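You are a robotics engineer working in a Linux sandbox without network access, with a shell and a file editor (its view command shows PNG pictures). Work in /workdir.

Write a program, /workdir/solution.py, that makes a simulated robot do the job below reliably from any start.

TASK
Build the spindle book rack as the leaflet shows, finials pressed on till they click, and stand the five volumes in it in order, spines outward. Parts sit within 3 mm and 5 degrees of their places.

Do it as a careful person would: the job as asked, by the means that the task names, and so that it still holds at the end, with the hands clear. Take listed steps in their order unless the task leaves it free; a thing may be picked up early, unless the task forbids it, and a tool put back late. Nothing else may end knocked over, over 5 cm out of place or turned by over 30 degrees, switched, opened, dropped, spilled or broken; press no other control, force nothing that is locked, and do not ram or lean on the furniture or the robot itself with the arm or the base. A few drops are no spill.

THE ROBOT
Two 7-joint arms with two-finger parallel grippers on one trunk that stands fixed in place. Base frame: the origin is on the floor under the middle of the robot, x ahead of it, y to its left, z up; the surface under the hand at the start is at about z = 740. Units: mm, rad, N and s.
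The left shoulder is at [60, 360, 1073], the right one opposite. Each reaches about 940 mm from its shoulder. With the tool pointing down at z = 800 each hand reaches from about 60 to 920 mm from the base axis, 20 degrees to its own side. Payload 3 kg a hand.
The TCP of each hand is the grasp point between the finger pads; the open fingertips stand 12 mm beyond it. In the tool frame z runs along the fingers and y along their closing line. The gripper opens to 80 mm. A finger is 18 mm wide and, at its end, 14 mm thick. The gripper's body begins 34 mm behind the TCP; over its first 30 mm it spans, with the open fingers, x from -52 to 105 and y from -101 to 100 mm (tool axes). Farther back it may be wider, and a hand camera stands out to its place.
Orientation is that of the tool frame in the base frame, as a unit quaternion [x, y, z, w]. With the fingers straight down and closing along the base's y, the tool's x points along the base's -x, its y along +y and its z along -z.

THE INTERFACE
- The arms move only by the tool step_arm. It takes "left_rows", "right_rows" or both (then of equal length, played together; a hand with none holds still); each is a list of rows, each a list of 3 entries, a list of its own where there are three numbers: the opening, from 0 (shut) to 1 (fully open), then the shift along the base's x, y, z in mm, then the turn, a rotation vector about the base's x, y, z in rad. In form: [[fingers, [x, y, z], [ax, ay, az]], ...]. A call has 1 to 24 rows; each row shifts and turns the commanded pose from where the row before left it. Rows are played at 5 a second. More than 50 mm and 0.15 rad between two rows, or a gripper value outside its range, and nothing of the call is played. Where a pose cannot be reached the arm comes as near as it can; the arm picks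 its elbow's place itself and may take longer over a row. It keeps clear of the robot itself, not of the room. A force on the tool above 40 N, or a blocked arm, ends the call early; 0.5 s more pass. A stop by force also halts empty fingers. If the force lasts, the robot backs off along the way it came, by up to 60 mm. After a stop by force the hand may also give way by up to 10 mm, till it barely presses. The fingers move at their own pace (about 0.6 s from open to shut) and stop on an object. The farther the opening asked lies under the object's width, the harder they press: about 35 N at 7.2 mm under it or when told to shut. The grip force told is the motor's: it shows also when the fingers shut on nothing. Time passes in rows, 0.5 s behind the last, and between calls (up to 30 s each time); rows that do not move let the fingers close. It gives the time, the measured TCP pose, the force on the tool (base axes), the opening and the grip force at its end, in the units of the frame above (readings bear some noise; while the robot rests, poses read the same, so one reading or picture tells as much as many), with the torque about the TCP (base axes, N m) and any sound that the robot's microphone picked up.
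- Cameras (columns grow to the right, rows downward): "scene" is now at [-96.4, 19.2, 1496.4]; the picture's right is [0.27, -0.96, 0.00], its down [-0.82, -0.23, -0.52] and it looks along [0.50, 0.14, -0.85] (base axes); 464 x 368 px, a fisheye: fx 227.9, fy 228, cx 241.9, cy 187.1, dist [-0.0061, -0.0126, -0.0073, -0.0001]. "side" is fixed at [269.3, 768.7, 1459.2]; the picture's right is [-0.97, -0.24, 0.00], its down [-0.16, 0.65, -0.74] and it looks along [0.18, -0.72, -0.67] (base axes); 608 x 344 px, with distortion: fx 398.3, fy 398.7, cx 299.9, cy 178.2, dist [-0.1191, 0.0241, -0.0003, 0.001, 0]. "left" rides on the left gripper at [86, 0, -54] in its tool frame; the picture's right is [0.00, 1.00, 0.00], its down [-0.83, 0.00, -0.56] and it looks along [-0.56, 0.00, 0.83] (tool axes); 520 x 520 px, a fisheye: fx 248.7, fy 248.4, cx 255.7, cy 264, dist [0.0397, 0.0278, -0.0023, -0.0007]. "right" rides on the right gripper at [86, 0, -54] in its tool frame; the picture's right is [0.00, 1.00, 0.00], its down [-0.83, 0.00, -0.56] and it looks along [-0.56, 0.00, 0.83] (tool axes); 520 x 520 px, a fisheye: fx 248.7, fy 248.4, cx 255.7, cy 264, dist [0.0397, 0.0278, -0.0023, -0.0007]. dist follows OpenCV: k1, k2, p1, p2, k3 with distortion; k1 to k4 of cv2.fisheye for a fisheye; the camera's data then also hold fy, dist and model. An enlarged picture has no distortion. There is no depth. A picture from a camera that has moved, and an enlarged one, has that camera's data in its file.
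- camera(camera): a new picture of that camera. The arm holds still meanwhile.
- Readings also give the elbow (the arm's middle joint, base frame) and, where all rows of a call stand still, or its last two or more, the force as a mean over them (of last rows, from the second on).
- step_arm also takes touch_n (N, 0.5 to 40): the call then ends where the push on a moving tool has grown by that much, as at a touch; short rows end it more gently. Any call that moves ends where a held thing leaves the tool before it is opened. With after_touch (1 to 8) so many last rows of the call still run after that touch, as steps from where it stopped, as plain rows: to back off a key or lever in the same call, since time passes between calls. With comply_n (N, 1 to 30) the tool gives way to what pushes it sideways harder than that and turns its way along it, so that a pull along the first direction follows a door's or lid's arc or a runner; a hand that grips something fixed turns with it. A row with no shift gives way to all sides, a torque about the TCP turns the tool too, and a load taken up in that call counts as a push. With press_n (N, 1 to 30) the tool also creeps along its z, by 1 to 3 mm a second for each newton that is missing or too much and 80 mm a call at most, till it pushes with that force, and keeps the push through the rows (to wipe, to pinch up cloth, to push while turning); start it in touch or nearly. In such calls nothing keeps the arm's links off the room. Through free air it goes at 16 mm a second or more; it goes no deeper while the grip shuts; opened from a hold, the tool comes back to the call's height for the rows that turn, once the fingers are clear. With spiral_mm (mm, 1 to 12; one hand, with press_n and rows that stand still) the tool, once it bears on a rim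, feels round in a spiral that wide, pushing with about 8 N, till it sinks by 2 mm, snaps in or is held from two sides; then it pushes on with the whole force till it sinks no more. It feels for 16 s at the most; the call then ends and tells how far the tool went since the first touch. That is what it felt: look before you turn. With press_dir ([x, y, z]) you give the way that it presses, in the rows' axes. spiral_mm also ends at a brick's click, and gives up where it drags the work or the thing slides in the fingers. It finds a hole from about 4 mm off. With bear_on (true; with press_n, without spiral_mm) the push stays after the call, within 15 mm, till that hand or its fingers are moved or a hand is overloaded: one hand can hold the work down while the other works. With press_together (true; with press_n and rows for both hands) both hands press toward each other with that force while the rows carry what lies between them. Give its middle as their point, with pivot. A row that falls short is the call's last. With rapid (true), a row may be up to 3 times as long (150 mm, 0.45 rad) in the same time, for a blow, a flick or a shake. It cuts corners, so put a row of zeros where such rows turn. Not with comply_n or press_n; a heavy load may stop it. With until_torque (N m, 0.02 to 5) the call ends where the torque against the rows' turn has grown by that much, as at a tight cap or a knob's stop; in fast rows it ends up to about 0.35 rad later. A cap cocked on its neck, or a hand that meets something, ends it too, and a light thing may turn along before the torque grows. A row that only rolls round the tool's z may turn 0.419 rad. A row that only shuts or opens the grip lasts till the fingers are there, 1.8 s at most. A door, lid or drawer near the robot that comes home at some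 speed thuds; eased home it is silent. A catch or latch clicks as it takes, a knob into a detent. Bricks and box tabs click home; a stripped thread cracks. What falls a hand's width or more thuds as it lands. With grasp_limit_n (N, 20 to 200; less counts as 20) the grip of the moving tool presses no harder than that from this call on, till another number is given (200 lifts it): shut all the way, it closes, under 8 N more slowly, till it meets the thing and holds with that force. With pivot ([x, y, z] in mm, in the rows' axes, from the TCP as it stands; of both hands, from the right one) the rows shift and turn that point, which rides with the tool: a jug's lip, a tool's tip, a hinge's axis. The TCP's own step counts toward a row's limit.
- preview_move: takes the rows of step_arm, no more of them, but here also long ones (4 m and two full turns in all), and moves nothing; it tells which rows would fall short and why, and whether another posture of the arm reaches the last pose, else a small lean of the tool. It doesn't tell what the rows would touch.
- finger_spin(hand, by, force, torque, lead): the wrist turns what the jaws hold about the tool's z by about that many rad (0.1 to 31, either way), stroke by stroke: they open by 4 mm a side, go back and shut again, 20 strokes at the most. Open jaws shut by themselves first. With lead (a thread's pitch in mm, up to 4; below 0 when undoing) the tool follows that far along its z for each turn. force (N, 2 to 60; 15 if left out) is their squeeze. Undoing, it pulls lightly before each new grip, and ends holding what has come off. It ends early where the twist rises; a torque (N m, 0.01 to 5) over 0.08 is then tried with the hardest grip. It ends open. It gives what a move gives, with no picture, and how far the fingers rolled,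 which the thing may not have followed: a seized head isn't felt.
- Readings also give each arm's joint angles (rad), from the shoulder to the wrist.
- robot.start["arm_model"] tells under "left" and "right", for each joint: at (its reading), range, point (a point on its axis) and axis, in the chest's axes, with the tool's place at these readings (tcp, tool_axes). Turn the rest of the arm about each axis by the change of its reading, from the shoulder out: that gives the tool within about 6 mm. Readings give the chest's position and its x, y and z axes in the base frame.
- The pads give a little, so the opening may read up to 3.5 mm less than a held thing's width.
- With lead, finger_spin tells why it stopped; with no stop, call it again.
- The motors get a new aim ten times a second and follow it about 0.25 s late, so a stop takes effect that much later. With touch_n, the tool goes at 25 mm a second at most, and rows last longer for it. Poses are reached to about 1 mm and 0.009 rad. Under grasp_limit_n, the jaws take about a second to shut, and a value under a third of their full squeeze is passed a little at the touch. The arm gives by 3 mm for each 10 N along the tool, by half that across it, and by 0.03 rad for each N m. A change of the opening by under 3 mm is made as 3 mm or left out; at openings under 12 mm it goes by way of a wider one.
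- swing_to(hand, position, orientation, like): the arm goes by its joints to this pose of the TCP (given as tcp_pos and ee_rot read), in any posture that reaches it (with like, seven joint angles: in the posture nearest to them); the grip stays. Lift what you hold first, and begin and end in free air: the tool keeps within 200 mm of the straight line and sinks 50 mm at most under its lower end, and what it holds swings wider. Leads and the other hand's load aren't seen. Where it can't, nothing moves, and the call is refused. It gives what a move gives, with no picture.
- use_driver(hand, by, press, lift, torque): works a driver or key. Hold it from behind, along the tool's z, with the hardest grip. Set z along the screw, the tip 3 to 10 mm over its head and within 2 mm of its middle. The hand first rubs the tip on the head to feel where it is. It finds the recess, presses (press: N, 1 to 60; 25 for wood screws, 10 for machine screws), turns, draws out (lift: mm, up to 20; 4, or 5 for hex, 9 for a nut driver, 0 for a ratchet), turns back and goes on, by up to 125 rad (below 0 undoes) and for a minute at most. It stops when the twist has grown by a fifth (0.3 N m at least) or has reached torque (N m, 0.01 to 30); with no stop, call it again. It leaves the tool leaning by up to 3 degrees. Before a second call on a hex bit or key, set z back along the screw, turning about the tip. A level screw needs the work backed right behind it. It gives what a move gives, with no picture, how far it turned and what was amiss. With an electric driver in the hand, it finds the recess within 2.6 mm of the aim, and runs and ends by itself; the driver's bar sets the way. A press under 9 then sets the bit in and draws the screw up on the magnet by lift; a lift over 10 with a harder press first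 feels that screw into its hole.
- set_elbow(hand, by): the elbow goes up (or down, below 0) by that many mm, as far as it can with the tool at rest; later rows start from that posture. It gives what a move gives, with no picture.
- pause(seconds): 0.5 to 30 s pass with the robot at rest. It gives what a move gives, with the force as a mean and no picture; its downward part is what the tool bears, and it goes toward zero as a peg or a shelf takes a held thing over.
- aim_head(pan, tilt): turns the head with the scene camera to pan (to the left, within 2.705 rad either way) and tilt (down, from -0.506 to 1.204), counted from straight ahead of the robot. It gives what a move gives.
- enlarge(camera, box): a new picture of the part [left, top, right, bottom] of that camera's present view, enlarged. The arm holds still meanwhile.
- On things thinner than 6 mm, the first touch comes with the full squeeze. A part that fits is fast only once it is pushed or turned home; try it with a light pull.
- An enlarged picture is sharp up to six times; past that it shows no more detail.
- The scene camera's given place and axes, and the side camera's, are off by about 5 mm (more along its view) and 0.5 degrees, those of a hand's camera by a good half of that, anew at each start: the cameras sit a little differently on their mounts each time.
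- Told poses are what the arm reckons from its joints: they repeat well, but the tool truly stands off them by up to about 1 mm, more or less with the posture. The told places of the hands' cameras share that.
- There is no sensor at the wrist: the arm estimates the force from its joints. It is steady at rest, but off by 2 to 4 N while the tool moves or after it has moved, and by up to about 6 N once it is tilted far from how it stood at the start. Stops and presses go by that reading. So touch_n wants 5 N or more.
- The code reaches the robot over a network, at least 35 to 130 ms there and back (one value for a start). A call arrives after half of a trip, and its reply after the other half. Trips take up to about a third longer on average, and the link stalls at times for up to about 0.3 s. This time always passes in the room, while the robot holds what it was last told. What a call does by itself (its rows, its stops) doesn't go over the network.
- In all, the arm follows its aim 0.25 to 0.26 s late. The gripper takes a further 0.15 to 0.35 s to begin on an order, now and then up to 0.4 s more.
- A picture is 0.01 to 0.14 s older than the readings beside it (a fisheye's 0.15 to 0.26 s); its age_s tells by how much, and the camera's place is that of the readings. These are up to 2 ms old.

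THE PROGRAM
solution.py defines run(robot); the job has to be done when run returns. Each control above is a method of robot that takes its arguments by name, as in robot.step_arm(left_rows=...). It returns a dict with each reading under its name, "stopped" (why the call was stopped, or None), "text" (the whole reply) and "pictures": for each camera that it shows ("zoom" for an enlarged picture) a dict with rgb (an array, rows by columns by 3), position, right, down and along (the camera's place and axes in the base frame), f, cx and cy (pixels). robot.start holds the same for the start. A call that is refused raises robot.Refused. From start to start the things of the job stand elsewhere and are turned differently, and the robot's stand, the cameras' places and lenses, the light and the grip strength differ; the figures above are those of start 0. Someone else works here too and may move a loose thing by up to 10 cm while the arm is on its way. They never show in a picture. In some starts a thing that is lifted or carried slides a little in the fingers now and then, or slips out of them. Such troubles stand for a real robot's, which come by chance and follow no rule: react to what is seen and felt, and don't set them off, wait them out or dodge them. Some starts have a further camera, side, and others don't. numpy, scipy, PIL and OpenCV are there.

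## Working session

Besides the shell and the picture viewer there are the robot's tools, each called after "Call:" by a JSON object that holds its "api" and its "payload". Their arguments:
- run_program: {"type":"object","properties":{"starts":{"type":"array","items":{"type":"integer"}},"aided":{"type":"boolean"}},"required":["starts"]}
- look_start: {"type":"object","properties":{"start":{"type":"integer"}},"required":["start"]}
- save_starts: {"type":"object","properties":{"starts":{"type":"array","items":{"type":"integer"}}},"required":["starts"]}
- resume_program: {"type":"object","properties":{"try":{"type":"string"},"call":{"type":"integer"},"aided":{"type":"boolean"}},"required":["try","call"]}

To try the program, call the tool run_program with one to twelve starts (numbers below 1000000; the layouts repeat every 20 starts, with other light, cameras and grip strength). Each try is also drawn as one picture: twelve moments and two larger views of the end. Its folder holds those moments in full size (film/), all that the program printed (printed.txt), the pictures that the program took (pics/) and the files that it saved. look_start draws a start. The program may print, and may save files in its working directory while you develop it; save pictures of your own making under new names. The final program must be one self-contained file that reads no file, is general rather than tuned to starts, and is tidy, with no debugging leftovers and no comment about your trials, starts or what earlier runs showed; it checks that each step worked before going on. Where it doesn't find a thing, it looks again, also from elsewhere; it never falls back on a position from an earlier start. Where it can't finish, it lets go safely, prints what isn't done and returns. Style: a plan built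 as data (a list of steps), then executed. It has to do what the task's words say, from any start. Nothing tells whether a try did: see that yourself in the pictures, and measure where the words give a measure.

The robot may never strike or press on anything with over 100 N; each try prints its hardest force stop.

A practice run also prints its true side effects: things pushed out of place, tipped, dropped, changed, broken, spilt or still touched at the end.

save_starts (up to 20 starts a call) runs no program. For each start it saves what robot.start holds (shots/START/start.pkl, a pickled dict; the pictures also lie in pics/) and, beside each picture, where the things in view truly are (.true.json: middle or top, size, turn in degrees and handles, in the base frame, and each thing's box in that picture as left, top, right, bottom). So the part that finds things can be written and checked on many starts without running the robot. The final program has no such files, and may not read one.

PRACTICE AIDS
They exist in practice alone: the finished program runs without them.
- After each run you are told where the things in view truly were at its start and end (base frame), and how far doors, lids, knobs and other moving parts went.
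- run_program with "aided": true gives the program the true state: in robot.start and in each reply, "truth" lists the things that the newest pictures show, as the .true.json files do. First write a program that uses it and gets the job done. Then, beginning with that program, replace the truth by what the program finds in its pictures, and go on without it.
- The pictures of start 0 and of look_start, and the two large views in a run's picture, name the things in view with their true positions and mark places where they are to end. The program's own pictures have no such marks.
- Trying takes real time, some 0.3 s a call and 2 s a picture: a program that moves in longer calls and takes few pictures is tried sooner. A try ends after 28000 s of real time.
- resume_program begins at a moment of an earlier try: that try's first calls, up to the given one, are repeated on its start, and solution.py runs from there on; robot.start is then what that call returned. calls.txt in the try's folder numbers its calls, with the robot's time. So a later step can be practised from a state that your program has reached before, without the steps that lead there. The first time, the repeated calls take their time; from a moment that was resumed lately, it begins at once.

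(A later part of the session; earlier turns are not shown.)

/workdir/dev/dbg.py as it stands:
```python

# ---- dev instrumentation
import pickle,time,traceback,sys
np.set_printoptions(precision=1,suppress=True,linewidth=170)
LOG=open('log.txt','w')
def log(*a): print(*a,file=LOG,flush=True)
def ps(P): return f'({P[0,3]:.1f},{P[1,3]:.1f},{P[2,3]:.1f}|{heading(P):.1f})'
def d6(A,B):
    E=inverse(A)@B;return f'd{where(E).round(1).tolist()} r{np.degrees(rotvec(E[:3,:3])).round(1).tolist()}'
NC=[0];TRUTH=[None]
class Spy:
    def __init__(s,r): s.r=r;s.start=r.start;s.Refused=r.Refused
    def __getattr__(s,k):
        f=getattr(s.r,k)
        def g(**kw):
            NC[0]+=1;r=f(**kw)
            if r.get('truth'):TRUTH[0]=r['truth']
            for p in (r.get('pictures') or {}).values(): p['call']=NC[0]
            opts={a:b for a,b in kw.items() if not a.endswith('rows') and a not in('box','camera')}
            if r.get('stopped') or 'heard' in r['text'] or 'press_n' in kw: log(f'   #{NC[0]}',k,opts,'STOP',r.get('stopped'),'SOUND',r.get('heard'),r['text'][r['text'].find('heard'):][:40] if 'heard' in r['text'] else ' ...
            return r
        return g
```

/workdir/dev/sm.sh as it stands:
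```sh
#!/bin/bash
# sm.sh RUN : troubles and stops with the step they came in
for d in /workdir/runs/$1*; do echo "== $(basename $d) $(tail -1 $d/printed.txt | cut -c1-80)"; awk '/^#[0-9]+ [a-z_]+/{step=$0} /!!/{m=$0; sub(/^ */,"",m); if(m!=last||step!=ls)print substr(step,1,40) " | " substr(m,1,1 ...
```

```bash
cd /workdir && ls && ls dev dev/src && wc -l dev/src/* && cat dev/build.sh && dev/sm.sh 061 | head -80
```

```text
__pycache__
dev
pics
runs
shots
solution.py
start0
tmp
dev:
books.py
build.sh
d.py
dbg.py
dry.py
dry2.sh
ed.py
f.sh
f1.py
f2.py
f3.py
f4.py
fall.py
k.py
lg.sh
loads.py
m.py
py
r.py
rails.py
res.py
resume.py
slips.py
sm.sh
src
stats.py
sv.py
t_collect.py
t_drop.py
t_go.py
t_main.py
t_stress.py
t_survey.py
t_tip.py
t_x.py
tb.py
u.py
w.py
x0.py
x1.py

dev/src:
10_geometry.py
20_shapes.py
25_parts.py
30_view.py
32_fit.py
34_scan.py
40_arm.py
45_hand.py
50_world.py
52_survey.py
55_plan.py
60_job.py
70_run.py
   163 dev/src/10_geometry.py
   139 dev/src/20_shapes.py
   226 dev/src/25_parts.py
    56 dev/src/30_view.py
   122 dev/src/32_fit.py
    57 dev/src/34_scan.py
   106 dev/src/40_arm.py
   162 dev/src/45_hand.py
   125 dev/src/50_world.py
   198 dev/src/52_survey.py
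   348 dev/src/55_plan.py
   616 dev/src/60_job.py
    23 dev/src/70_run.py
  2341 total
#!/bin/bash
# build.sh [tail files]: sources + optional dev tail -> solution.py
cd /workdir; cat dev/src/*.py "$@" > solution.py; python3 -m py_compile solution.py && wc -l solution.py
== 061_start328 off: 0 clicks 4 321 MB
#105 make_room | !! the fingers met something on their way to the long rail
#154 make_room | !! the long rail is not where it was
#689 install back right finial | !! the finial lies otherwise than it did
#760 install front left finial | !! the finial lies otherwise than it did
== 061_start329 off: volume 1:[-2.8, -0.6, 0.0]t0 volume 2:[-2.9, 0.7, 0.0]t0 2 clicks 4 314 MB
#667 install front left finial | !! the finial lies otherwise than it did
#711 install front right finial | !! the finial is not where it was
== 061_start330 off: 0 clicks 4 314 MB
#575 install back left finial | !! the finial lies otherwise than it did
#657 install front left finial | !! the finial lies otherwise than it did
== 061_start331 off: 0 clicks 4 313 MB
== 061_start332 off: 0 clicks 4 315 MB
#409 install back rail | !! there is no room for the hand at the back rail
#773 install front right finial | !! the finial is not where it was
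== 061_start333 off: 0 clicks 4 316 MB
#568 install right rail | !! the short rail slipped out of the jaws
#737 install back right finial | !! the finial lies otherwise than it did
#784 install front left finial | !! the left hand finds no free way
== 061_start334 off: 0 clicks 4 311 MB
#600 install back right finial | !! the finial lies otherwise than it did
== 061_start335 off: 0 clicks 4 310 MB
== 061_start336 off: 0 clicks 4 314 MB
#624 install back left finial | !! the finial lies otherwise than it did
== 061_start337 off: 0 clicks 4 325 MB
#605 install back left finial | !! the finial lies otherwise than it did
== 061_start338 off: volume 4:[2.1, 3.2, 0.0]t0 1 clicks 4 322 MB
== 061_start339 off: 0 clicks 4 367 MB
#562 install right rail | !! the short rail slipped out of the jaws
#1005 install volume 3 | !! the yellow volume slipped out of the jaws
```

```bash
cd /workdir && dev/build.sh && tail -30 solution.py && cat dev/t_main.py dev/t_go.py && wc -l dev/dbg.py && cat dev/sm.sh
```

```text
2341 solution.py
        with contextlib.suppress(Trouble, self.robot.Refused):
            self.attempt(Job.withdraw)
        for hand in self.hands:
            with contextlib.suppress(Trouble, self.robot.Refused):
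                if hand.load:
                    hand.line(shift(z=TABLE - hand.body().lowest(hand.pose)) @ hand.pose, 5, touch_n=6)
                    self.let_go(hand)


# ---------------------------------------------------------------- the plan

PLAN = [
    ("find the parts", Job.survey),
    ("make room for the hands", Job.make_room),
    *[(f"fit {seat.name}", Job.build_up_to, seat) for seat in SEATS],
    ("take the hands away", Job.withdraw),
]


def run(robot):
    job = Job(robot)
    for done, (name, *step) in enumerate(PLAN):
        try:
            job.attempt(*step)
        except (Trouble, robot.Refused) as trouble:
            job.abandon()
            print(f"Could not {name}: {trouble}.")
            print("Not done:", ", ".join(name for name, *_ in PLAN[done:]))
            return
    print("The rack is built and the five volumes stand in it.")

# ---- dev main
import base64,zlib
def dump_state(job):
    W=job.world
    return dict(call=NC[0],rack=W.rack,leaflet=W.leaflet,things=[(t.part,t.pose,SEATS.index(t.seat) if t.seat else None) for t in W.things],spots=W.spots,
      holders=[(b.poses,b.halves) for b in (W.holders.boxes,W.holders.cores)],hedges=W.holders.edges,backdrop=(W.backdrop.poses,W.backdrop.halves),
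      hands=[dict(mount=h.mount,width=h.width,opening=h.opening,held=h.held,load=W.things.index(h.load) if h.load else None) for h in job.hands],
      extra={k:v for k,v in W.__dict__.items() if k not in('rack','leaflet','things','spots','holders','backdrop','lost')})
def slim(st):
    st={k:v for k,v in st.items() if k not in('text','truth')};st['pictures']={k:{**p,'rgb':np.zeros_like(p['rgb'])} for k,p in st['pictures'].items()};return st
def restore(job,s):
    W=job.world;W.rack=s['rack'];W.leaflet=s['leaflet'];W.spots=s['spots'];W.backdrop=Boxes(*s['backdrop']);W.__dict__.update(s['extra'])
    W.holders=Shape(Boxes(*s['holders'][0]),s['hedges'],cores=Boxes(*s['holders'][1]))
    W.things=[Thing(p,P,None if k is None else SEATS[k]) for p,P,k in s['things']]
    for h,d in zip(job.hands,s['hands']):
        h.width=d.get('width',0);h.mount,h.opening,h.held=d['mount'],d['opening'],d['held'];h.load=None if d['load'] is None else W.things[d['load']]
    NC[0]=s['call']
def short(a):
    if isinstance(a,(Hand,Seat)):return a.name
    if isinstance(a,Thing):return a.part+ps(a.pose)
    if isinstance(a,Way):
        if a.hand is None:return 'NOWAY'
        _,yaw,lean=a.hand.kinematics.split(a.tool);return f'Way[{a.hand.name} c{a.cost:.1f} {where(a.tool).round().tolist()} yaw{yaw:.0f} lean{np.degrees(lean).round().tolist()[:2]} rel{a.release}]'
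    if isinstance(a,np.ndarray) and a.shape==(4,4):return ps(a)
    if isinstance(a,Match):return f'M{ps(a.pose)} s{a.support:.2f}'
    if isinstance(a,(float,np.floating)):return f'{a:.2f}'
    if isinstance(a,(int,str,bool,np.bool_)) or a is None:return str(a)
    if isinstance(a,tuple):return '('+','.join(map(short,a))+')'
    if isinstance(a,list) and a and isinstance(a[0],Match):return ' '.join(short(m)+f't{np.degrees(np.arccos(m.pose[2,2])):.0f}' for m in a[:3])
    return '.'
DEPTH=[0];VS=[];FITS=[];STATES=[]
def trace(owner,name,after=None):
    f=getattr(owner,name) if owner else globals()[name]
    def g(*a,**k):
        log(' '*DEPTH[0]+f'#{NC[0]} {name}',*[short(x) for x in a if short(x)!='.']);DEPTH[0]+=1;t=time.process_time()
        try: r=f(*a,**k)
        except Trouble as e: log(' '*DEPTH[0]+f'!! {e}');raise
        finally: DEPTH[0]-=1
        t=time.process_time()-t
        if r is not None or after: log(' '*DEPTH[0]+f' ->',short(r),after(r,*a) if after else '',f'({t:.0f}s)' if t>3 and not owner else '')
        return r
    setattr(owner,name,g) if owner else globals().__setitem__(name,g)
def instrument():
    _look=Hand.look
    def look(self,points=None):
        v=_look(self,points);VS.append(dict(pic={**v.lens,'rgb':None},pose=v.pose,bp=v.blinds.poses,bh=v.blinds.halves,call=v.call,tool=v.tool,gap=self.gap,hand=self.name,png=cv2.imencode('.jpg',v.lens['rgb'],[1,97])[1].tobytes()));return v
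    Hand.look=look
    _play=Hand.play
    def play(self,poses,**o):
        a0=self.angles;r=_play(self,poses,**o)
        if poses and not r and (distance(self.pose,poses[-1])>4 or angle(self.pose,poses[-1])>2.5) and not o:
            log(f'   #{NC[0]} OFF',self.name,d6(poses[-1],self.pose),'q',[round(float(x),2) for x in self.angles],'plan',[round(float(x),2) for x in self.kinematics.solve(poses[-1])[0][0]],self.reply['text'][:150].replace('\n',' '))
        return r
    Hand.play=play
    def wrapq(n):
        f=getattr(Hand,n)
        def g(self):
            a=self.angles;P=self.pose;f(self);log(f'   #{NC[0]} {n}',self.name,ps(P),'q',a.round(1).tolist()[:3],'->',self.angles.round(1).tolist()[:3],'plan',self.posture().round(1).tolist()[:3],f'{distance(P,self.pose):.1f}')
        setattr(Hand,n,g)
    wrapq('lift_elbow');wrapq('swing_back')
    _vi=View.__init__
    def vi(self,*a):_vi(self,*a);self.call=NC[0]
    View.__init__=vi
    _fit=fit;_best=best
    def fit2(shape,pose,views,spread,screens=Boxes()):
        m=_fit(shape,pose,views,spread,screens);m.rec=(shape,pose,views,screens)
        if sys._getframe(1).f_code.co_name not in('<genexpr>','<listcomp>','measure_load','refit','match_fallen','match_resting','find_leaning'): note(m,sys._getframe(1).f_code.co_name)
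        return m
    def best2(ms):
        m=_best(ms)
        if hasattr(m,'rec'):note(m,sys._getframe(1).f_code.co_name)
        return m
    def note(m,who):
        shape,pose,views,screens=m.rec
        if len(views)<3 or who in('measure_pin','measure_rack','search'): log(' '*DEPTH[0]+f'{who[-7:]} @{views[-1].call} s{m.support:.2f}',d6(pose,m.pose))
        v=views[-1];e=moved(shape.outline(apply(inverse(m.pose),v.eye)),m.pose);e=e[v.covers(e[:,0])&~(v.blinds+screens).hide(e[:,0],v.eye)]
        FITS.append((v.call,who,m.support,v.project(e[:,0]).astype(np.float32),e[:,5].any(1)))
    _mr=match_resting
    def match_resting2(shape,pose,views,screens):
        m=_mr(shape,pose,views,screens);m.rec=(shape,pose,views,screens);note(m,'resting');return m
    globals()['match_resting']=match_resting2
    _mf=match_fallen
    def match_fallen2(shape,pose,views,screens,*a):
        m=_mf(shape,pose,views,screens,*a);m.rec=(shape,pose,views,screens);return m
    globals()['match_fallen']=match_fallen2
    _rf=refit
    def refit2(shape,pose,views,spread,starts,screens=Boxes()):
        m=_rf(shape,pose,views,spread,starts,screens)
        if sys._getframe(1).f_code.co_name not in('measure_part','measure_finial'):m.rec=(shape,pose,views,screens);note(m,'inspect')
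        return m
    globals()['refit']=refit2
    globals()['fit']=fit2;globals()['best']=best2
    def tdiff(name,shape,P):
        c=(shape.boxes.at(P).corners().max(0)+shape.boxes.at(P).corners().min(0))/2
        ts=[t for t in TRUTH[0] or [] if t['name']==name]
        if not ts:return ''
        t=min(ts,key=lambda t:length(t['centre']-c))
        return f"T{(t['centre']-c).round(1).tolist()} y{wrap(t['yaw']-heading(P),90):.0f} t{t['tilt']}"
    def after(owner,name,g):
        f=getattr(owner,name)
        def h(*a,**k):
            r=f(*a,**k);x=g(*a)
            if x:LOG.seek(LOG.tell()-1);log('',x)
            return r
        setattr(owner,name,h)
    _cc=calibrate_camera
    def cc(hand,rack,bv,fv):
        m0=hand.mount;r=_cc(hand,rack,bv,fv);o=[]
        for v in bv:
            v.set_mount(hand.mount);f=_fit(BASE,r.pose,[v],(2,2,.6,0,0,.8));o.append(f"{(where(f.pose)-where(r.pose)).round(1).tolist()}s{f.support:.2f}")
        log('CAL',hand.name,f's{r.support:.2f}',d6(np.eye(4),hand.mount@inverse(m0)),*o,tdiff('rack base',BASE,r.pose));return r
    globals()['calibrate_camera']=cc
    _ml=Hand.measure_load
    def ml(h,v):
        old=h.held;_ml(h,v);shape=h.load.kind.shape
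        m=_fit(shape,h.load_pose(),[v],(.01,)*6);m.rec=(shape,h.pose@old,[v],Boxes());note(m,'load')
    Hand.measure_load=ml
    after(Hand,'measure_load',lambda h,*a:tdiff(h.load.part,h.load.kind.shape,h.load_pose()))
    after(Job,'measure_rack',lambda j,*a:tdiff('rack base',BASE,j.world.rack))
    after(Job,'inspect',lambda j,h,seat:tdiff(seat.part,KINDS[seat.part].shape,j.world.rack@seat.pose))
    for n in TRACED:
        if hasattr(Job,n):trace(Job,n,(lambda r,job,hand,*a:f'F{hand.force.round(1).tolist()} gap{hand.gap}') if n in('insert','shelve','push_on') else (lambda r,job,th,way,*a:f'gap{way.hand.gap}') if n=='grasp' else None)
        elif n in globals():trace(None,n)
TRACED='press shelve set_down push_on survey draw_rack make_room install relocate grasp bring aim insert inspect watch_rack roomy_pose detour press_home recover search find_fallen look_round check slide push roll right dig_out'.split()
def begin(robot):
    instrument();spy=Spy(robot);R=globals().get('RESUME')
    if R:
        R=pickle.loads(zlib.decompress(base64.b64decode(R)));now=spy.start;spy.start=R['start']
    job=Job(spy)
    if R:
        restore(job,R['state'])
        for h in job.hands:h.read(now)
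    return job
def mark(job,name):
    if job.world.rack is not None: STATES.append((name,dump_state(job)))
def finish(job):
    mark(job,'end')
    vs=VS
    pickle.dump(dict(views=vs,fits=FITS,states=STATES,start=slim(job.robot.start)),open('rec.pkl','wb'))
def verdict(job):
    T=job.robot.camera(camera='scene').get('truth') or [];b=[t for t in T if t['name']=='rack base']
    if not b:return
    B=flat(*b[0]['centre'][:2],TABLE,heading(job.world.rack)+wrap(b[0]['yaw']-heading(job.world.rack),180));out=[]
    for s in SEATS:
        c=apply(B@s.pose,KINDS[s.part].shape.boxes.middle())+(B[:3,1]*-.7 if s in VOLUME_SEATS else 0);ts=[t for t in T if t['name']==s.part]
        if ts:
            t=min(ts,key=lambda t:length(t['centre']-c));e=length(t['centre']-c)
            log('FINAL',s.name,(B[:3,:3].T@(t['centre']-c)).round(1).tolist(),t['tilt'])
            if e>2.8 or t['tilt']>2:out.append(f"{s.name}:{(B[:3,:3].T@(t['centre']-c)).round(1).tolist()}t{t['tilt']}")
    import resource
    print('off:',*out[:4],len(out),'clicks',sum(h.clicks for h in job.hands),resource.getrusage(0).ru_maxrss//1024,'MB')

def run(robot):
    job=begin(robot);t=time.time()
    steps=[('survey',Job.survey),('room',Job.make_room)]+[(s.name,Job.build_up_to,s) for s in SEATS]+[('withdraw',Job.withdraw)]
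    try:
        for name,*f in steps:
            if name==globals().get('UNTIL'):break
            if globals().get('FROM') and name!=FROM and not STATES: continue
            mark(job,name);job.attempt(*f)
    except Exception: log(traceback.format_exc());print(name,traceback.format_exc().split('\n')[-2][-70:])
    finish(job);verdict(job)
22 dev/dbg.py
#!/bin/bash
# sm.sh RUN : troubles and stops with the step they came in
for d in /workdir/runs/$1*; do echo "== $(basename $d) $(tail -1 $d/printed.txt | cut -c1-80)"; awk '/^#[0-9]+ [a-z_]+/{step=$0} /!!/{m=$0; sub(/^ */,"",m); if(m!=last||step!=ls)print substr(step,1,40) " | " substr(m,1,120); last=m; ls=step}' $d/log.txt | head -${2:-12}; done
```

```bash
cd /workdir && cat dev/src/10_geometry.py dev/src/20_shapes.py dev/src/25_parts.py
```

```text
import contextlib
import copy
import itertools
from dataclasses import dataclass

import cv2
import numpy as np
from scipy import fft
from scipy.spatial import KDTree
from scipy.spatial.transform import Rotation

# ---------------------------------------------------------------- geometry
# Poses are 4 x 4 matrices in the base frame, lengths are mm, named angles are degrees.

X, Y, Z = np.eye(3)


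def frame(position=(0, 0, 0), rotation=np.eye(3)):
    pose = np.eye(4)
    pose[:3, :3], pose[:3, 3] = rotation, position
    return pose


def shift(x=0.0, y=0.0, z=0.0):
    return frame((x, y, z))


def spin(rotvec):
    return Rotation.from_rotvec(rotvec).as_matrix()


def rotvec(rotation):
    return Rotation.from_matrix(rotation).as_rotvec()


def turn(axis, degrees):
    return frame(rotation=spin(axis * np.radians(degrees)))


def flat(x, y, z, yaw=0.0):
    return shift(x, y, z) @ turn(Z, yaw)


def nudge(six):
    """The small motion with these three shifts (mm) and three turns (rad)."""
    return frame(six[:3], spin(six[3:]))


def inverse(pose):
    return frame(-pose[:3, :3].T @ pose[:3, 3], pose[:3, :3].T)


def apply(pose, points):
    return np.asarray(points, float) @ pose[:3, :3].T + pose[:3, 3]


def where(pose):
    return pose[:3, 3].copy()


def heading(pose):
    return np.degrees(np.arctan2(pose[1, 0], pose[0, 0]))


def wrap(degrees, period=360.0):
    return (degrees + period / 2) % period - period / 2


def length(vectors):
    return np.linalg.norm(vectors, axis=-1)


def unit(vectors):
    return vectors / np.maximum(length(vectors), 1e-9)[..., None]


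def distance(a, b):
    return float(length(where(a) - where(b)))


def angle(a, b):
    return float(np.degrees(length(rotvec(a[:3, :3].T @ b[:3, :3]))))


DOWN = turn(Y, 180)


def pointing(position, yaw=0.0, tilt=0.0):
    """A tool pose with the fingers down; a tilt over 0 raises the camera, one under 0 lowers it."""
    return shift(*position) @ turn(Z, yaw) @ turn(Y, tilt) @ DOWN


class Boxes:
    """A set of solid boxes."""

    def __init__(self, poses=(), halves=()):
        self.poses = np.reshape(poses, (-1, 4, 4))
        self.halves = np.reshape(halves, (-1, 3))

    @classmethod
    def spanning(cls, *spans):
        """Each span is (x0, x1, y0, y1, z0, z1)."""
        spans = np.reshape(np.array(spans, float), (-1, 3, 2))
        return cls([frame(s.mean(1)) for s in spans], np.abs(np.diff(spans))[..., 0] / 2)

    def at(self, pose):
        return Boxes(pose @ self.poses, self.halves)

    def grown(self, by):
        return Boxes(self.poses, self.halves + by)

    def __add__(self, other):
        return Boxes(np.concatenate([self.poses, other.poses]), np.concatenate([self.halves, other.halves]))

    def __getitem__(self, some):
        return Boxes(self.poses[some], self.halves[some])

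    def corners(self):
        signs = np.array(list(itertools.product((-1, 1), repeat=3)))
        return ((signs * self.halves[:, None]) @ self.poses[:, :3, :3].swapaxes(1, 2)
                + self.poses[:, None, :3, 3]).reshape(-1, 3)

    def middle(self):
        return (self.corners().min(0) + self.corners().max(0)) / 2

    def lowest(self, poses):
        """For each pose of this set, the height of its lowest corner."""
        return (poses[..., 2, :3] @ self.corners().T).min(-1) + poses[..., 2, 3]

    def local(self, points):
        return np.einsum("...bi,bij->...bj", points[..., None, :] - self.poses[:, :3, 3], self.poses[:, :3, :3])

    def distances(self, points):
        """From each point to each box."""
        return length(np.maximum(np.abs(self.local(points)) - self.halves, 0))

    def hide(self, points, eye):
        """Which of the points lie behind a box, seen from eye."""
        start = self.local(eye)
        ray = self.local(points) - start
        ray[np.abs(ray) < 1e-9] = 1e-9
        a, b = (-self.halves - start) / ray, (self.halves - start) / ray
        enter, leave = np.minimum(a, b).max(-1), np.maximum(a, b).min(-1)
        return ((enter < leave) & (enter < 1) & (leave > 0)).any(-1)

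    def gaps(self, poses, others, cap=40.0):
        """For each pose of this set, its least gap to the others (under 0: they overlap)."""
        poses = np.reshape(poses, (-1, 4, 4))
        least = np.full(len(poses), cap)
        mine = poses[:, None] @ self.poses
        rough = others.distances(mine[..., :3, 3]) - length(self.halves)[:, None]
        k, i, j = np.nonzero(rough < cap)
        a, b = mine[k, i, :3, :3].swapaxes(1, 2), others.poses[j, :3, :3].swapaxes(1, 2)
        crossed = np.cross(a[:, :, None], b[:, None]).reshape(-1, 9, 3)
        axes = np.concatenate([a, b, unit(crossed) * (length(crossed) > 1e-3)[..., None]], 1)
        apart = np.abs(np.einsum("nai,ni->na", axes, mine[k, i, :3, 3] - others.poses[j, :3, 3]))
        for box_axes, halves in ((a, self.halves[i]), (b, others.halves[j])):
            apart -= np.einsum("nab,nb->na", np.abs(axes @ box_axes.swapaxes(1, 2)), halves)
        apart[length(axes) < 0.5] = -np.inf
        np.minimum.at(least, k, apart.max(1, initial=-np.inf))
        return least


# ---------------------------------------------------------------- shapes
# An edge is six vectors: a point, the way along it, the way out, the normals of the two faces that meet there,
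# and how the colour inside is expected to differ from that outside (brightness, redness, yellowness).

DARK, BRIGHT, EITHER = (-1, 0, 0), (1, 0, 0), (0, 0, 0)
MAHOGANY, BEECH, BRASS, SLATE = (0.1, 2, 0), (0.3, 1.5, 2), (0, 0.2, 0.6), (-0.5, -1, -1.5)


def edge(point, along, out, first, second, contrast):
    return np.array([point, along, out, first, second, contrast], float)


def moved(edges, pose):
    edges = np.array(edges, float).reshape(-1, 6, 3)
    edges[:, :5] = edges[:, :5] @ pose[:3, :3].T
    edges[:, 0] += where(pose)
    return edges


def oblong(half_x, half_y, x=0.0, y=0.0):
    return np.array([(1, 1), (-1, 1), (-1, -1), (1, -1)]) * (half_x, half_y) + (x, y)


def circle(radius, x=0.0, y=0.0, sides=16):
    angles = np.arange(sides) * 2 * np.pi / sides
    return np.c_[np.cos(angles), np.sin(angles)] * radius / np.cos(np.pi / sides) + (x, y)


def stations(start, end, step):
    count = max(1, round(float(length(end - start)) / step))
    return start + np.outer(np.arange(count) + 0.5, end - start) / count


def sides(corners, z, step):
    """Points round a level, counter-clockwise outline, each with the way along and the way out."""
    corners = np.c_[corners, np.full(len(corners), z)]
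    for start, end in zip(corners, np.roll(corners, -1, 0)):
        along = unit(end - start)
        for point in stations(start, end, step):
            yield point, along, np.cross(along, Z)


def patch(corners, z, contrast, step=7.0):
    """The edges of a patch on a face that looks up."""
    return [edge(point, along, out, Z, Z, contrast) for point, along, out in sides(corners, z, step)]


def prism(corners, low, high, contrast, step=7.0, fewest=3):
    edges = [edge(point, along, out + cap, cap, out, contrast)
             for z, cap in ((low, -Z), (high, Z)) for point, along, out in sides(corners, z, step)]
    outs = [out for _, _, out in sides(corners, 0, np.inf)]
    for corner, before, after in zip(corners, np.roll(outs, 1, 0), outs):
        edges += [edge(point, Z, before + after, before, after, contrast)
                  for point in stations(np.r_[corner, low], np.r_[corner, high], min(step, (high - low) / fewest))]
    return edges


def rims(profile, contrast):
    """The sharp rings of a turned body; its profile is a list of (height, radius) from the foot up."""
    profile = np.array([(profile[0][0], 0), *profile, (profile[-1][0], 0)], float)
    slopes = unit(np.diff(profile, axis=0))
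    edges = []
    for (z, radius), below, above in zip(profile[1:-1], slopes, slopes[1:]):
        if below @ above < 0.8 and below[0] * above[1] < below[1] * above[0] and radius > 2:
            for point, along, out in sides(circle(radius), z, np.inf):
                first, second = below[0] * out - below[1] * Z, above[0] * out - above[1] * Z
                edges.append(edge(point, along, first + second, first, second, contrast))
    return edges


def contour(profile, contrast, eye):
    """The outline of a turned body as it is seen from eye."""
    heights, radii = np.transpose(profile)
    z = np.arange(heights[0] + 0.3, heights[-1] - 0.1, 0.1)
    radius = np.interp(z, heights, radii)
    slope = np.gradient(radius, z)
    cosine = (radius + slope * (eye[2] - z)) / max(np.hypot(*eye[:2]), 1e-6)
    z, radius, slope, cosine = (values[np.abs(cosine) < 0.995, None] for values in (z, radius, slope, cosine))
    toward = unit(eye * (1, 1, 0))
    edges = []
    for side in (-1, 1):
        radial = cosine * toward + side * np.sqrt(1 - cosine ** 2) * np.cross(Z, toward)
        points, outs = radius * radial + z * Z, radial - slope * Z
        walked = np.cumsum(length(np.cross(np.diff(points, axis=0, prepend=points[:1]), unit(eye))))
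        some = np.unique(walked // min(2.5, np.ptp(heights) / 10), return_index=True)[1]
        points, outs = points[some], outs[some]
        edges.append(np.stack([points, unit(np.cross(outs, eye - points)), outs, eye - points, points - eye,
                               np.tile(contrast, (len(some), 1))], 1))
    return np.concatenate(edges)


class Shape:
    """What a thing looks like and the room it takes, in its own frame."""

    def __init__(self, boxes, edges=(), turned=(), cores=None):
        self.boxes = boxes
        self.cores = boxes.grown(-2.5) if cores is None else cores
        self.edges = moved(edges, np.eye(4))
        self.turned = list(turned)

    @classmethod
    def lathed(cls, boxes, *pieces):
        """Each piece is a profile and its contrast."""
        heights, radii = np.concatenate([profile for profile, _ in pieces]).T
        levels = np.linspace(heights[0], heights[-1], 6)
        spans = [(-r, r, -r, r, z0, z1) for z0, z1 in zip(levels, levels[1:])
                 for r in [0.65 * np.interp(np.linspace(z0, z1), heights, radii).min()]]
        return cls(boxes, [e for piece in pieces for e in rims(*piece)], [(np.eye(4), *piece) for piece in pieces],
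                   Boxes.spanning(*spans).grown(-0.2))

    def at(self, pose):
        return Shape(self.boxes.at(pose), moved(self.edges, pose),
                     [(pose @ axis, *piece) for axis, *piece in self.turned], self.cores.at(pose))

    def __add__(self, other):
        return Shape(self.boxes + other.boxes, np.concatenate([self.edges, other.edges]),
                     self.turned + other.turned, self.cores + other.cores)

    @staticmethod
    def joined(shapes):
        """Several shapes as one, without the edges where they touch."""
        whole = Shape(Boxes())
        for shape in shapes:
            others = sum((other.boxes for other in shapes if other is not shape), Boxes())
            free = others.distances(shape.edges[:, 0]).min(1, initial=9) > 1.2
            whole += Shape(shape.boxes, shape.edges[free], shape.turned, shape.cores)
        return whole

    def outline(self, eye):
        """The edges that show from eye. Creases, where the thing lies on both sides, have no known contrast."""
        edges = np.concatenate([self.edges] + [moved(contour(*piece, apply(inverse(axis), eye)), axis)
                                               for axis, *piece in self.turned])
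        facing = np.einsum("nfi,ni->nf", unit(edges[:, 3:5]), unit(eye - edges[:, 0])) > 0.03
        crease = facing.all(1) & (edges[:, 3] != edges[:, 4]).any(1)
        edges[crease, 5] = EITHER
        edges = edges[facing.any(1) & ~(crease & ((edges[:, 3] * edges[:, 4]).sum(1) > 0.8))]
        return edges[~self.cores.hide(edges[:, 0], eye)]


# ---------------------------------------------------------------- the parts
# A part's frame has its origin in the middle of its foot, z up, and x across the way it is gripped (along it for a
# rail). The base's x runs to the right and its y to the back, seen from its label.

TABLE = 740.0
POSTS = [(-101.5, 56), (101.5, 56), (-101.5, -56), (101.5, -56)]
SLOTS = [(u, -8) for u in (-58.8, -19.6, 19.6, 58.8)]
COVERS = {"red": (0, 1, -0.1), "blue": (0, -0.6, -0.8), "yellow": (0, 0.3, 0.95), "green": (0, -0.9, 0.4),
          "purple": (0, 0.35, -0.95)}

BASE = Shape(
    Boxes.spanning((-124, 124, -78, 78, 0, 15), (-118.5, 118.5, -72.5, 72.5, 15, 32.5)),
    prism(oblong(118.5, 72.6), 15.5, 34, MAHOGANY, 9)
    + [e for post in POSTS for e in patch(circle(6.1, *post), 33.2, DARK)]
    + [e for slot in SLOTS for e in patch(oblong(6.45, 45.4, *slot), 33.2, DARK)])

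SPINDLE = Shape.lathed(
    Boxes.spanning((-6, 6, -6, 6, 0, 14), (-9, 9, -9, 9, 14, 72), (-4, 4, -4, 4, 72, 96)),
    ([(0, 4.9), (1.2, 5.9), (14, 5.9)], (0.5, 0, 1)),
    ([(14, 8.7), (20, 8.9), (24.5, 6.8), (36, 8.4), (56, 6.9), (62, 8.8), (71.8, 8.8)], MAHOGANY),
    ([(71.8, 3.9), (94, 3.9), (96, 2.8)], (0.3, 0.7, 1.5)))

FINIAL = Shape.lathed(
    Boxes.spanning((-9, 9, -9, 9, 0, 13), (-10, 10, -10, 10, 13, 29.5)),
    ([(0, 9), (11.3, 9), (13.3, 7.05), (17.3, 9.3), (18.1, 9.7), (19.1, 10), (20.1, 10.1), (21.8, 10), (23, 9.7),
      (24, 9.4), (25, 8.9), (25.9, 8.3), (26.7, 7.3), (27.4, 5.9), (28.2, 3.2), (29.4, 0.1)], BRASS))
BALL = shift(z=20.1)  # where the finial is widest
ON_ITS_SIDE = shift(-14.6, 0, 9) @ turn(Y, 87)
PIN = Shape.lathed(Boxes(), ([(0.5, 3.9), (8, 3.9), (10, 2.8)], (0, 0.7, 1.5)))  # as far as it stands over the rails


def divider_shape():
    angles = np.radians(np.linspace(0, 90, 5))
    corner = np.c_[np.cos(angles), np.sin(angles)] * 18 + (26.8, 57.8)
    outline = np.r_[[(-44.8, 0.2), (44.8, 0.2)], corner, corner[::-1] * (-1, 1)]
    shape = Shape(Boxes.spanning((-45, 45, 0, 76, -6, 6)), prism(outline, -5.9, 5.9, (0.3, 2, 0), 9, 8),
                  cores=Boxes.spanning((-43, 43, 2, 62, -4.5, 4.5), (-32, 32, 2, 74, -4.5, 4.5)))
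    return shape.at(frame(rotation=np.array([Y, Z, X]).T))


def rail_shape(hole, laps):
    """A rail with a hole that far to either side. laps gives, for each halved end, the heights that it spans."""
    low, high = (side * (hole - 9 if side in laps else hole + 9.1) for side in (-1, 1))
    edges = prism(oblong((high - low) / 2, 9.1, (high + low) / 2), 0, 14, BEECH)
    spans = [(low, high, -9, 9, 0, 14)]
    for side, (foot, top) in laps.items():
        edges = [e for e in edges if side * e[0, 0] < hole - 9.1 or not foot <= e[0, 2] <= top]
        edges += [e for e in prism(oblong(9.1, 9.1, side * hole), foot, top, BEECH, 6) if side * e[0, 0] > hole - 9]
        spans.append((side * (hole - 12), side * (hole + 9), -9, 9, foot, top))
    for side in (-1, 1):
        edges += patch(circle(4.3, side * hole, 0, 12), laps.get(side, (0, 14))[1] - 0.3, DARK)
    return Shape(Boxes.spanning(*spans), edges, cores=Boxes.spanning(*spans).grown(-1.5))


def book_shape(cover):
    """A volume. Its few edges that run across are set closer, as they alone tell how far back it stands."""
    coarse, fine = (prism(oblong(11.8, 50), 0, 142, np.multiply(cover, 1.5) + (-0.3, 0, 0), step)
                    + patch(oblong(9.95, 47.7, 0, 0.6), 139, BRIGHT, 0.7 * step) for step in (12, 2.2))
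    edges = [e for e in coarse if abs(e[1, 0]) < 0.5]
    edges += [e for e in fine if abs(e[1, 0]) > 0.5 and abs(e[0, 0]) < 9.5 and e[0, 1] < 49.9 and e[0, 2] < 141]
    return Shape(Boxes.spanning((-12, 12, -50, 50, 0, 142)), edges, cores=Boxes.spanning((-10, 10, -48, 48, 2, 136)))


def holder_shape(half_x, half_y, height):
    return Shape(Boxes.spanning((-half_x, half_x, -half_y, half_y, 0, height)),
                 prism(oblong(half_x, half_y), 0, height, SLATE, 12))


def pad_shape(side):
    """The dark pad of a finger, in the tool's frame with the jaws shut."""
    edges = [edge((9, side * y, 10.2), Y, Z, X, Z, DARK) for y in np.linspace(1.5, 8.5, 5)]
    edges += [edge((9, side * 9.5, z), Z, side * Y, X, X, DARK) for z in np.linspace(-3, 9, 7)]
    edges += [edge((-9, side * y, -4.65), Y, -Z, -Z, -X, DARK) for y in np.linspace(1, 6, 4)]
    return Shape(Boxes(), edges)


DIVIDER, BOOK = divider_shape(), book_shape((0, 0, 0))
LONG_RAIL, SHORT_RAIL = rail_shape(101.5, {-1: (0, 7), 1: (0, 7)}), rail_shape(56, {1: (7, 14)})
PADS = {side: pad_shape(side) for side in (-1, 1)}

# The leaflet's frame lies in the middle of its foot, with x to the back. It leans, it is known by its drawing of the
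# rack from above, and it stands before a wall.
LEAFLET = Shape(
    Boxes.spanning((-213, 213, 0, 312, -100, 0)),
    patch(oblong(54.6, 33.7, 100.3, 48.4), 0, DARK)
    + [e for k in range(-2, 3) for e in patch(oblong(4.3, 20.3, 100.3 + 17.3 * k, 45.2), 0, BRIGHT, 10)],
).at(turn(Y, 11) @ frame(rotation=np.array([-Y, Z, -X]).T))
WALL = Shape(Boxes.spanning((0, 600, -430, 1500, 0, 1500)),
             [edge((0, y, 0), Y, -X, Z, Z, (0, -1, -2)) for y in np.linspace(-370, -250, 25)]).at(shift(97.5))


@dataclass(eq=False)
class Grip:
    """A way to hold a part: the tool's pose in the part's frame, and the width between the jaws."""
    pose: np.ndarray
    width: float
    cost: float = 0.0  # how much worse than the best way it is


@dataclass(eq=False)
class Kind:
    """What is known of one kind of part. Heights count from its seat in the rack."""
    shape: Shape
    period: float  # the turn about z after which it looks the same
    grips: list
    mouth: float  # the height at which it begins to enter
    releases: tuple  # heights at which it may be let go
    leans: tuple  # how it may lie after a fall, in degrees about y
    stages: list  # poses on the table, with grips to bring it there: the grips above, or those of the stage before, go on
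    rolls: tuple = (0,)  # how else it may lie, in degrees about x

    def __post_init__(self):
        self.rest, grips = self.stages[0]
        self.stages[0] = self.rest, self.grips + grips

    def turns(self):
        return np.array([turn(Z, yaw) for yaw in np.arange(0, 360, self.period)])

    def guises(self):
        """The turns after which it fills about the same room: a rail's onto its other faces, and end for end."""
        middle = shift(*self.shape.boxes.middle())
        turns = itertools.product(range(0, 360, 90), np.arange(0, self.period, 180)) if any(self.rolls) else [(0, 0)]
        return [middle @ turn(X, roll) @ turn(Z, yaw) @ inverse(middle) for roll, yaw in turns]


def top_grips(width, height, yaws, tilts, offsets=(0,), cost=0.0):
    """Grips from above; a tilted hand holds higher, as one corner of its fingers reaches lower."""
    return [Grip(pointing((offset, 0, height + abs(tilt) / 15), yaw, tilt), width, cost + abs(tilt) / 10 + abs(offset) / 25)
            for yaw in yaws for tilt in tilts for offset in offsets]


def at_ends(grips, offset):
    """These grips on a board, moved toward either of its ends."""
    return [Grip(shift(y=y) @ grip.pose, grip.width, grip.cost + 3) for grip in grips for y in (-offset, offset)]


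def low_grips(rest, width, spots, yaws, tilts, cost=0.0):
    """Grips on a part in this rest, over spots of the table, with the fingertips just off it. The first tilt is best."""
    return [Grip(inverse(rest) @ pointing((*spot[:2], 14.5 + min(abs(tilt) / 12, 2)), yaw, tilt), width,
                 cost + abs(tilt - tilts[0]) / 15) for spot in spots for yaw in yaws for tilt in tilts]


def finial_grips(tilts):
    """Grips on a lying finial from all sides: on its ball, keeping off the collar, or from its ball to its foot."""
    grips, centre = [], where(ON_ITS_SIDE @ BALL)
    for skew in np.linspace(-45, 45, 13):
        along = turn(Z, skew)[:3, 0]
        grips += low_grips(ON_ITS_SIDE, 20, [centre + along * abs(skew) / 9], (skew, skew + 180), tilts, abs(skew) / 10)
        ball, foot = centre + 9.7 * along, where(ON_ITS_SIDE) - 9 * np.sign(skew) * Y
        grips += low_grips(ON_ITS_SIDE, round((ball - foot) @ along), [(ball + foot) / 2], (skew - 90, skew + 90), tilts, 4)
    return grips


TILTS = (0, -15, -30, 15)
UPRIGHT = np.eye(4)
FLAT_DIVIDER, DIVIDER_ON_EDGE = shift(-38, 0, 6) @ turn(Y, 90), shift(0, 38, 45) @ turn(X, 90)
LYING_SPINDLE = shift(-48, 0, 8.9) @ turn(Y, 90)
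KINDS = {
    "divider": Kind(
        DIVIDER, 180, top_grips(12, 65, [90], TILTS) + top_grips(12, 70, [90], TILTS, cost=1), 16, (1, 5), (0, 16, 35, 55, 74, 90),
        [(UPRIGHT, at_ends(top_grips(12, 67, [90], TILTS), 24)
          + [Grip(pointing((0, np.sign(tilt) * 29, 60), 90, tilt), 12, 4) for tilt in (45, -45)]),
         (DIVIDER_ON_EDGE, low_grips(FLAT_DIVIDER, 76, [(0, 0)], (90, -90), (48, 54, 42, -35))),
         (FLAT_DIVIDER, low_grips(FLAT_DIVIDER, 76, [(0, 0), (0, 20), (0, -20)], (90, -90), (0, -20, 20)))]),
    "spindle": Kind(
        SPINDLE, 15, top_grips(8, 87, [0], TILTS) + top_grips(8, 94, [0], TILTS, cost=1), 14, (1, 4, 7),
        (0, 22, 42, 60, 76, 90, 105, 122, 140),
        [(UPRIGHT, low_grips(LYING_SPINDLE, 17.6, [(21, 0)], [0], (48, 54, 42), 3)
          + low_grips(LYING_SPINDLE, 17.6, [(21, 0)], [180], [-35], 4)),
         (LYING_SPINDLE, low_grips(LYING_SPINDLE, 17.6, [(-31, 0), (19, 0)], (0, 180), (0, -20, -35, 20, 35, 50)))]),
    "long rail": Kind(
        LONG_RAIL, 180, top_grips(18, 14.5, [0], (0, -15, 15), (0, -30, 30)), 24, (1, 6, 12), (0, 8, 16, 26),
        [(UPRIGHT, top_grips(18, 14.5, [0], (0, -25, 25), (-55, 55, -80, 80)))], (0, 90)),
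    "short rail": Kind(
        SHORT_RAIL, 360, top_grips(18, 14.5, [0, 180], (0, -15, 15), (0, -20, 20)), 24, (1, 6, 11), (0, 10, 22, 36),
        [(UPRIGHT, top_grips(18, 14.5, [0, 180], (0, -25, 25), (-38, 38, -54, 54)))], (0, 90)),
    "finial": Kind(
        FINIAL, 15, low_grips(ON_ITS_SIDE, 20, [where(ON_ITS_SIDE @ BALL)], [0], (48, 54, 42)), 10, (0,), (87, 0),
        [(ON_ITS_SIDE, finial_grips((0, -15, -25, -35, 22)))]),
    **{colour + " volume": Kind(
        book_shape(cover), 360, top_grips(24, 136, [90, -90], TILTS) + top_grips(24, 141, [90, -90], TILTS, cost=1.5), 60, (1,),
        (0, 12, -12, 25, -25), [(UPRIGHT, at_ends(top_grips(24, 137, [90, -90], TILTS), 38))]) for colour, cover in COVERS.items()},
}

# Each holder with what it holds, and where.
HOLDERS = {
    "divider": (holder_shape(94.7, 55.7, 13.5), DIVIDER, [shift(x, 0, 6) for x in (-72, -24, 24, 72)]),
    "spindle": (holder_shape(95, 21.7, 17.5), SPINDLE, [shift(x, 0, 8) for x in (-75, -25, 25, 75)]),
    "volume": (holder_shape(87.8, 126.9, 15), BOOK,
               [shift(x, y, 6) for x, y in ((-66, 68), (0, 68), (66, 68), (-33, -68), (33, -68))]),
}


@dataclass(eq=False)
class Seat:
    """A place in the rack, in the base's frame, and the kind of part that belongs there."""
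    name: str
    part: str
    pose: np.ndarray

    def holds(self, error):
        """Whether a part sits right that is seen to be off its place by this error. None can sit too low, a finial on
        its pin cannot be off to a side, and a volume in its bay hardly can."""
        if error is None:
            return False
        middle = KINDS[self.part].shape.boxes.middle()
        x, y, z = apply(error, middle) - middle
        if self.part == "finial":
            return np.hypot(x, y) < 7 and z < 2.8
        if "volume" in self.part:
            x, y = 0.6 * x, 1.15 * y
        return length((x, y, max(z, 0))) < 2.8 and angle(error, np.eye(4)) < 4.5


CORNERS = ["back left", "back right", "front left", "front right"]
DIVIDER_SEATS = [Seat(f"divider {k + 1}", "divider", shift(*slot, 18)) for k, slot in enumerate(SLOTS)]
SPINDLE_SEATS = [Seat(f"{corner} spindle", "spindle", shift(*post, 20)) for corner, post in zip(CORNERS, POSTS)]
RAIL_SEATS = [Seat("back rail", "long rail", shift(0, 56, 92)),
              Seat("left rail", "short rail", flat(-101.5, 0, 92, 90)),
              Seat("right rail", "short rail", flat(101.5, 0, 92, 90))]
FINIAL_SEATS = [Seat(f"{corner} finial", "finial", shift(*post, 106)) for corner, post in zip(CORNERS, POSTS)]
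VOLUME_SEATS = [Seat(f"volume {k + 1}", colour + " volume", shift(39.2 * (k - 2), -7.3, 34))
                for k, colour in enumerate(COVERS)]
SEATS = DIVIDER_SEATS + SPINDLE_SEATS + RAIL_SEATS + FINIAL_SEATS + VOLUME_SEATS
```

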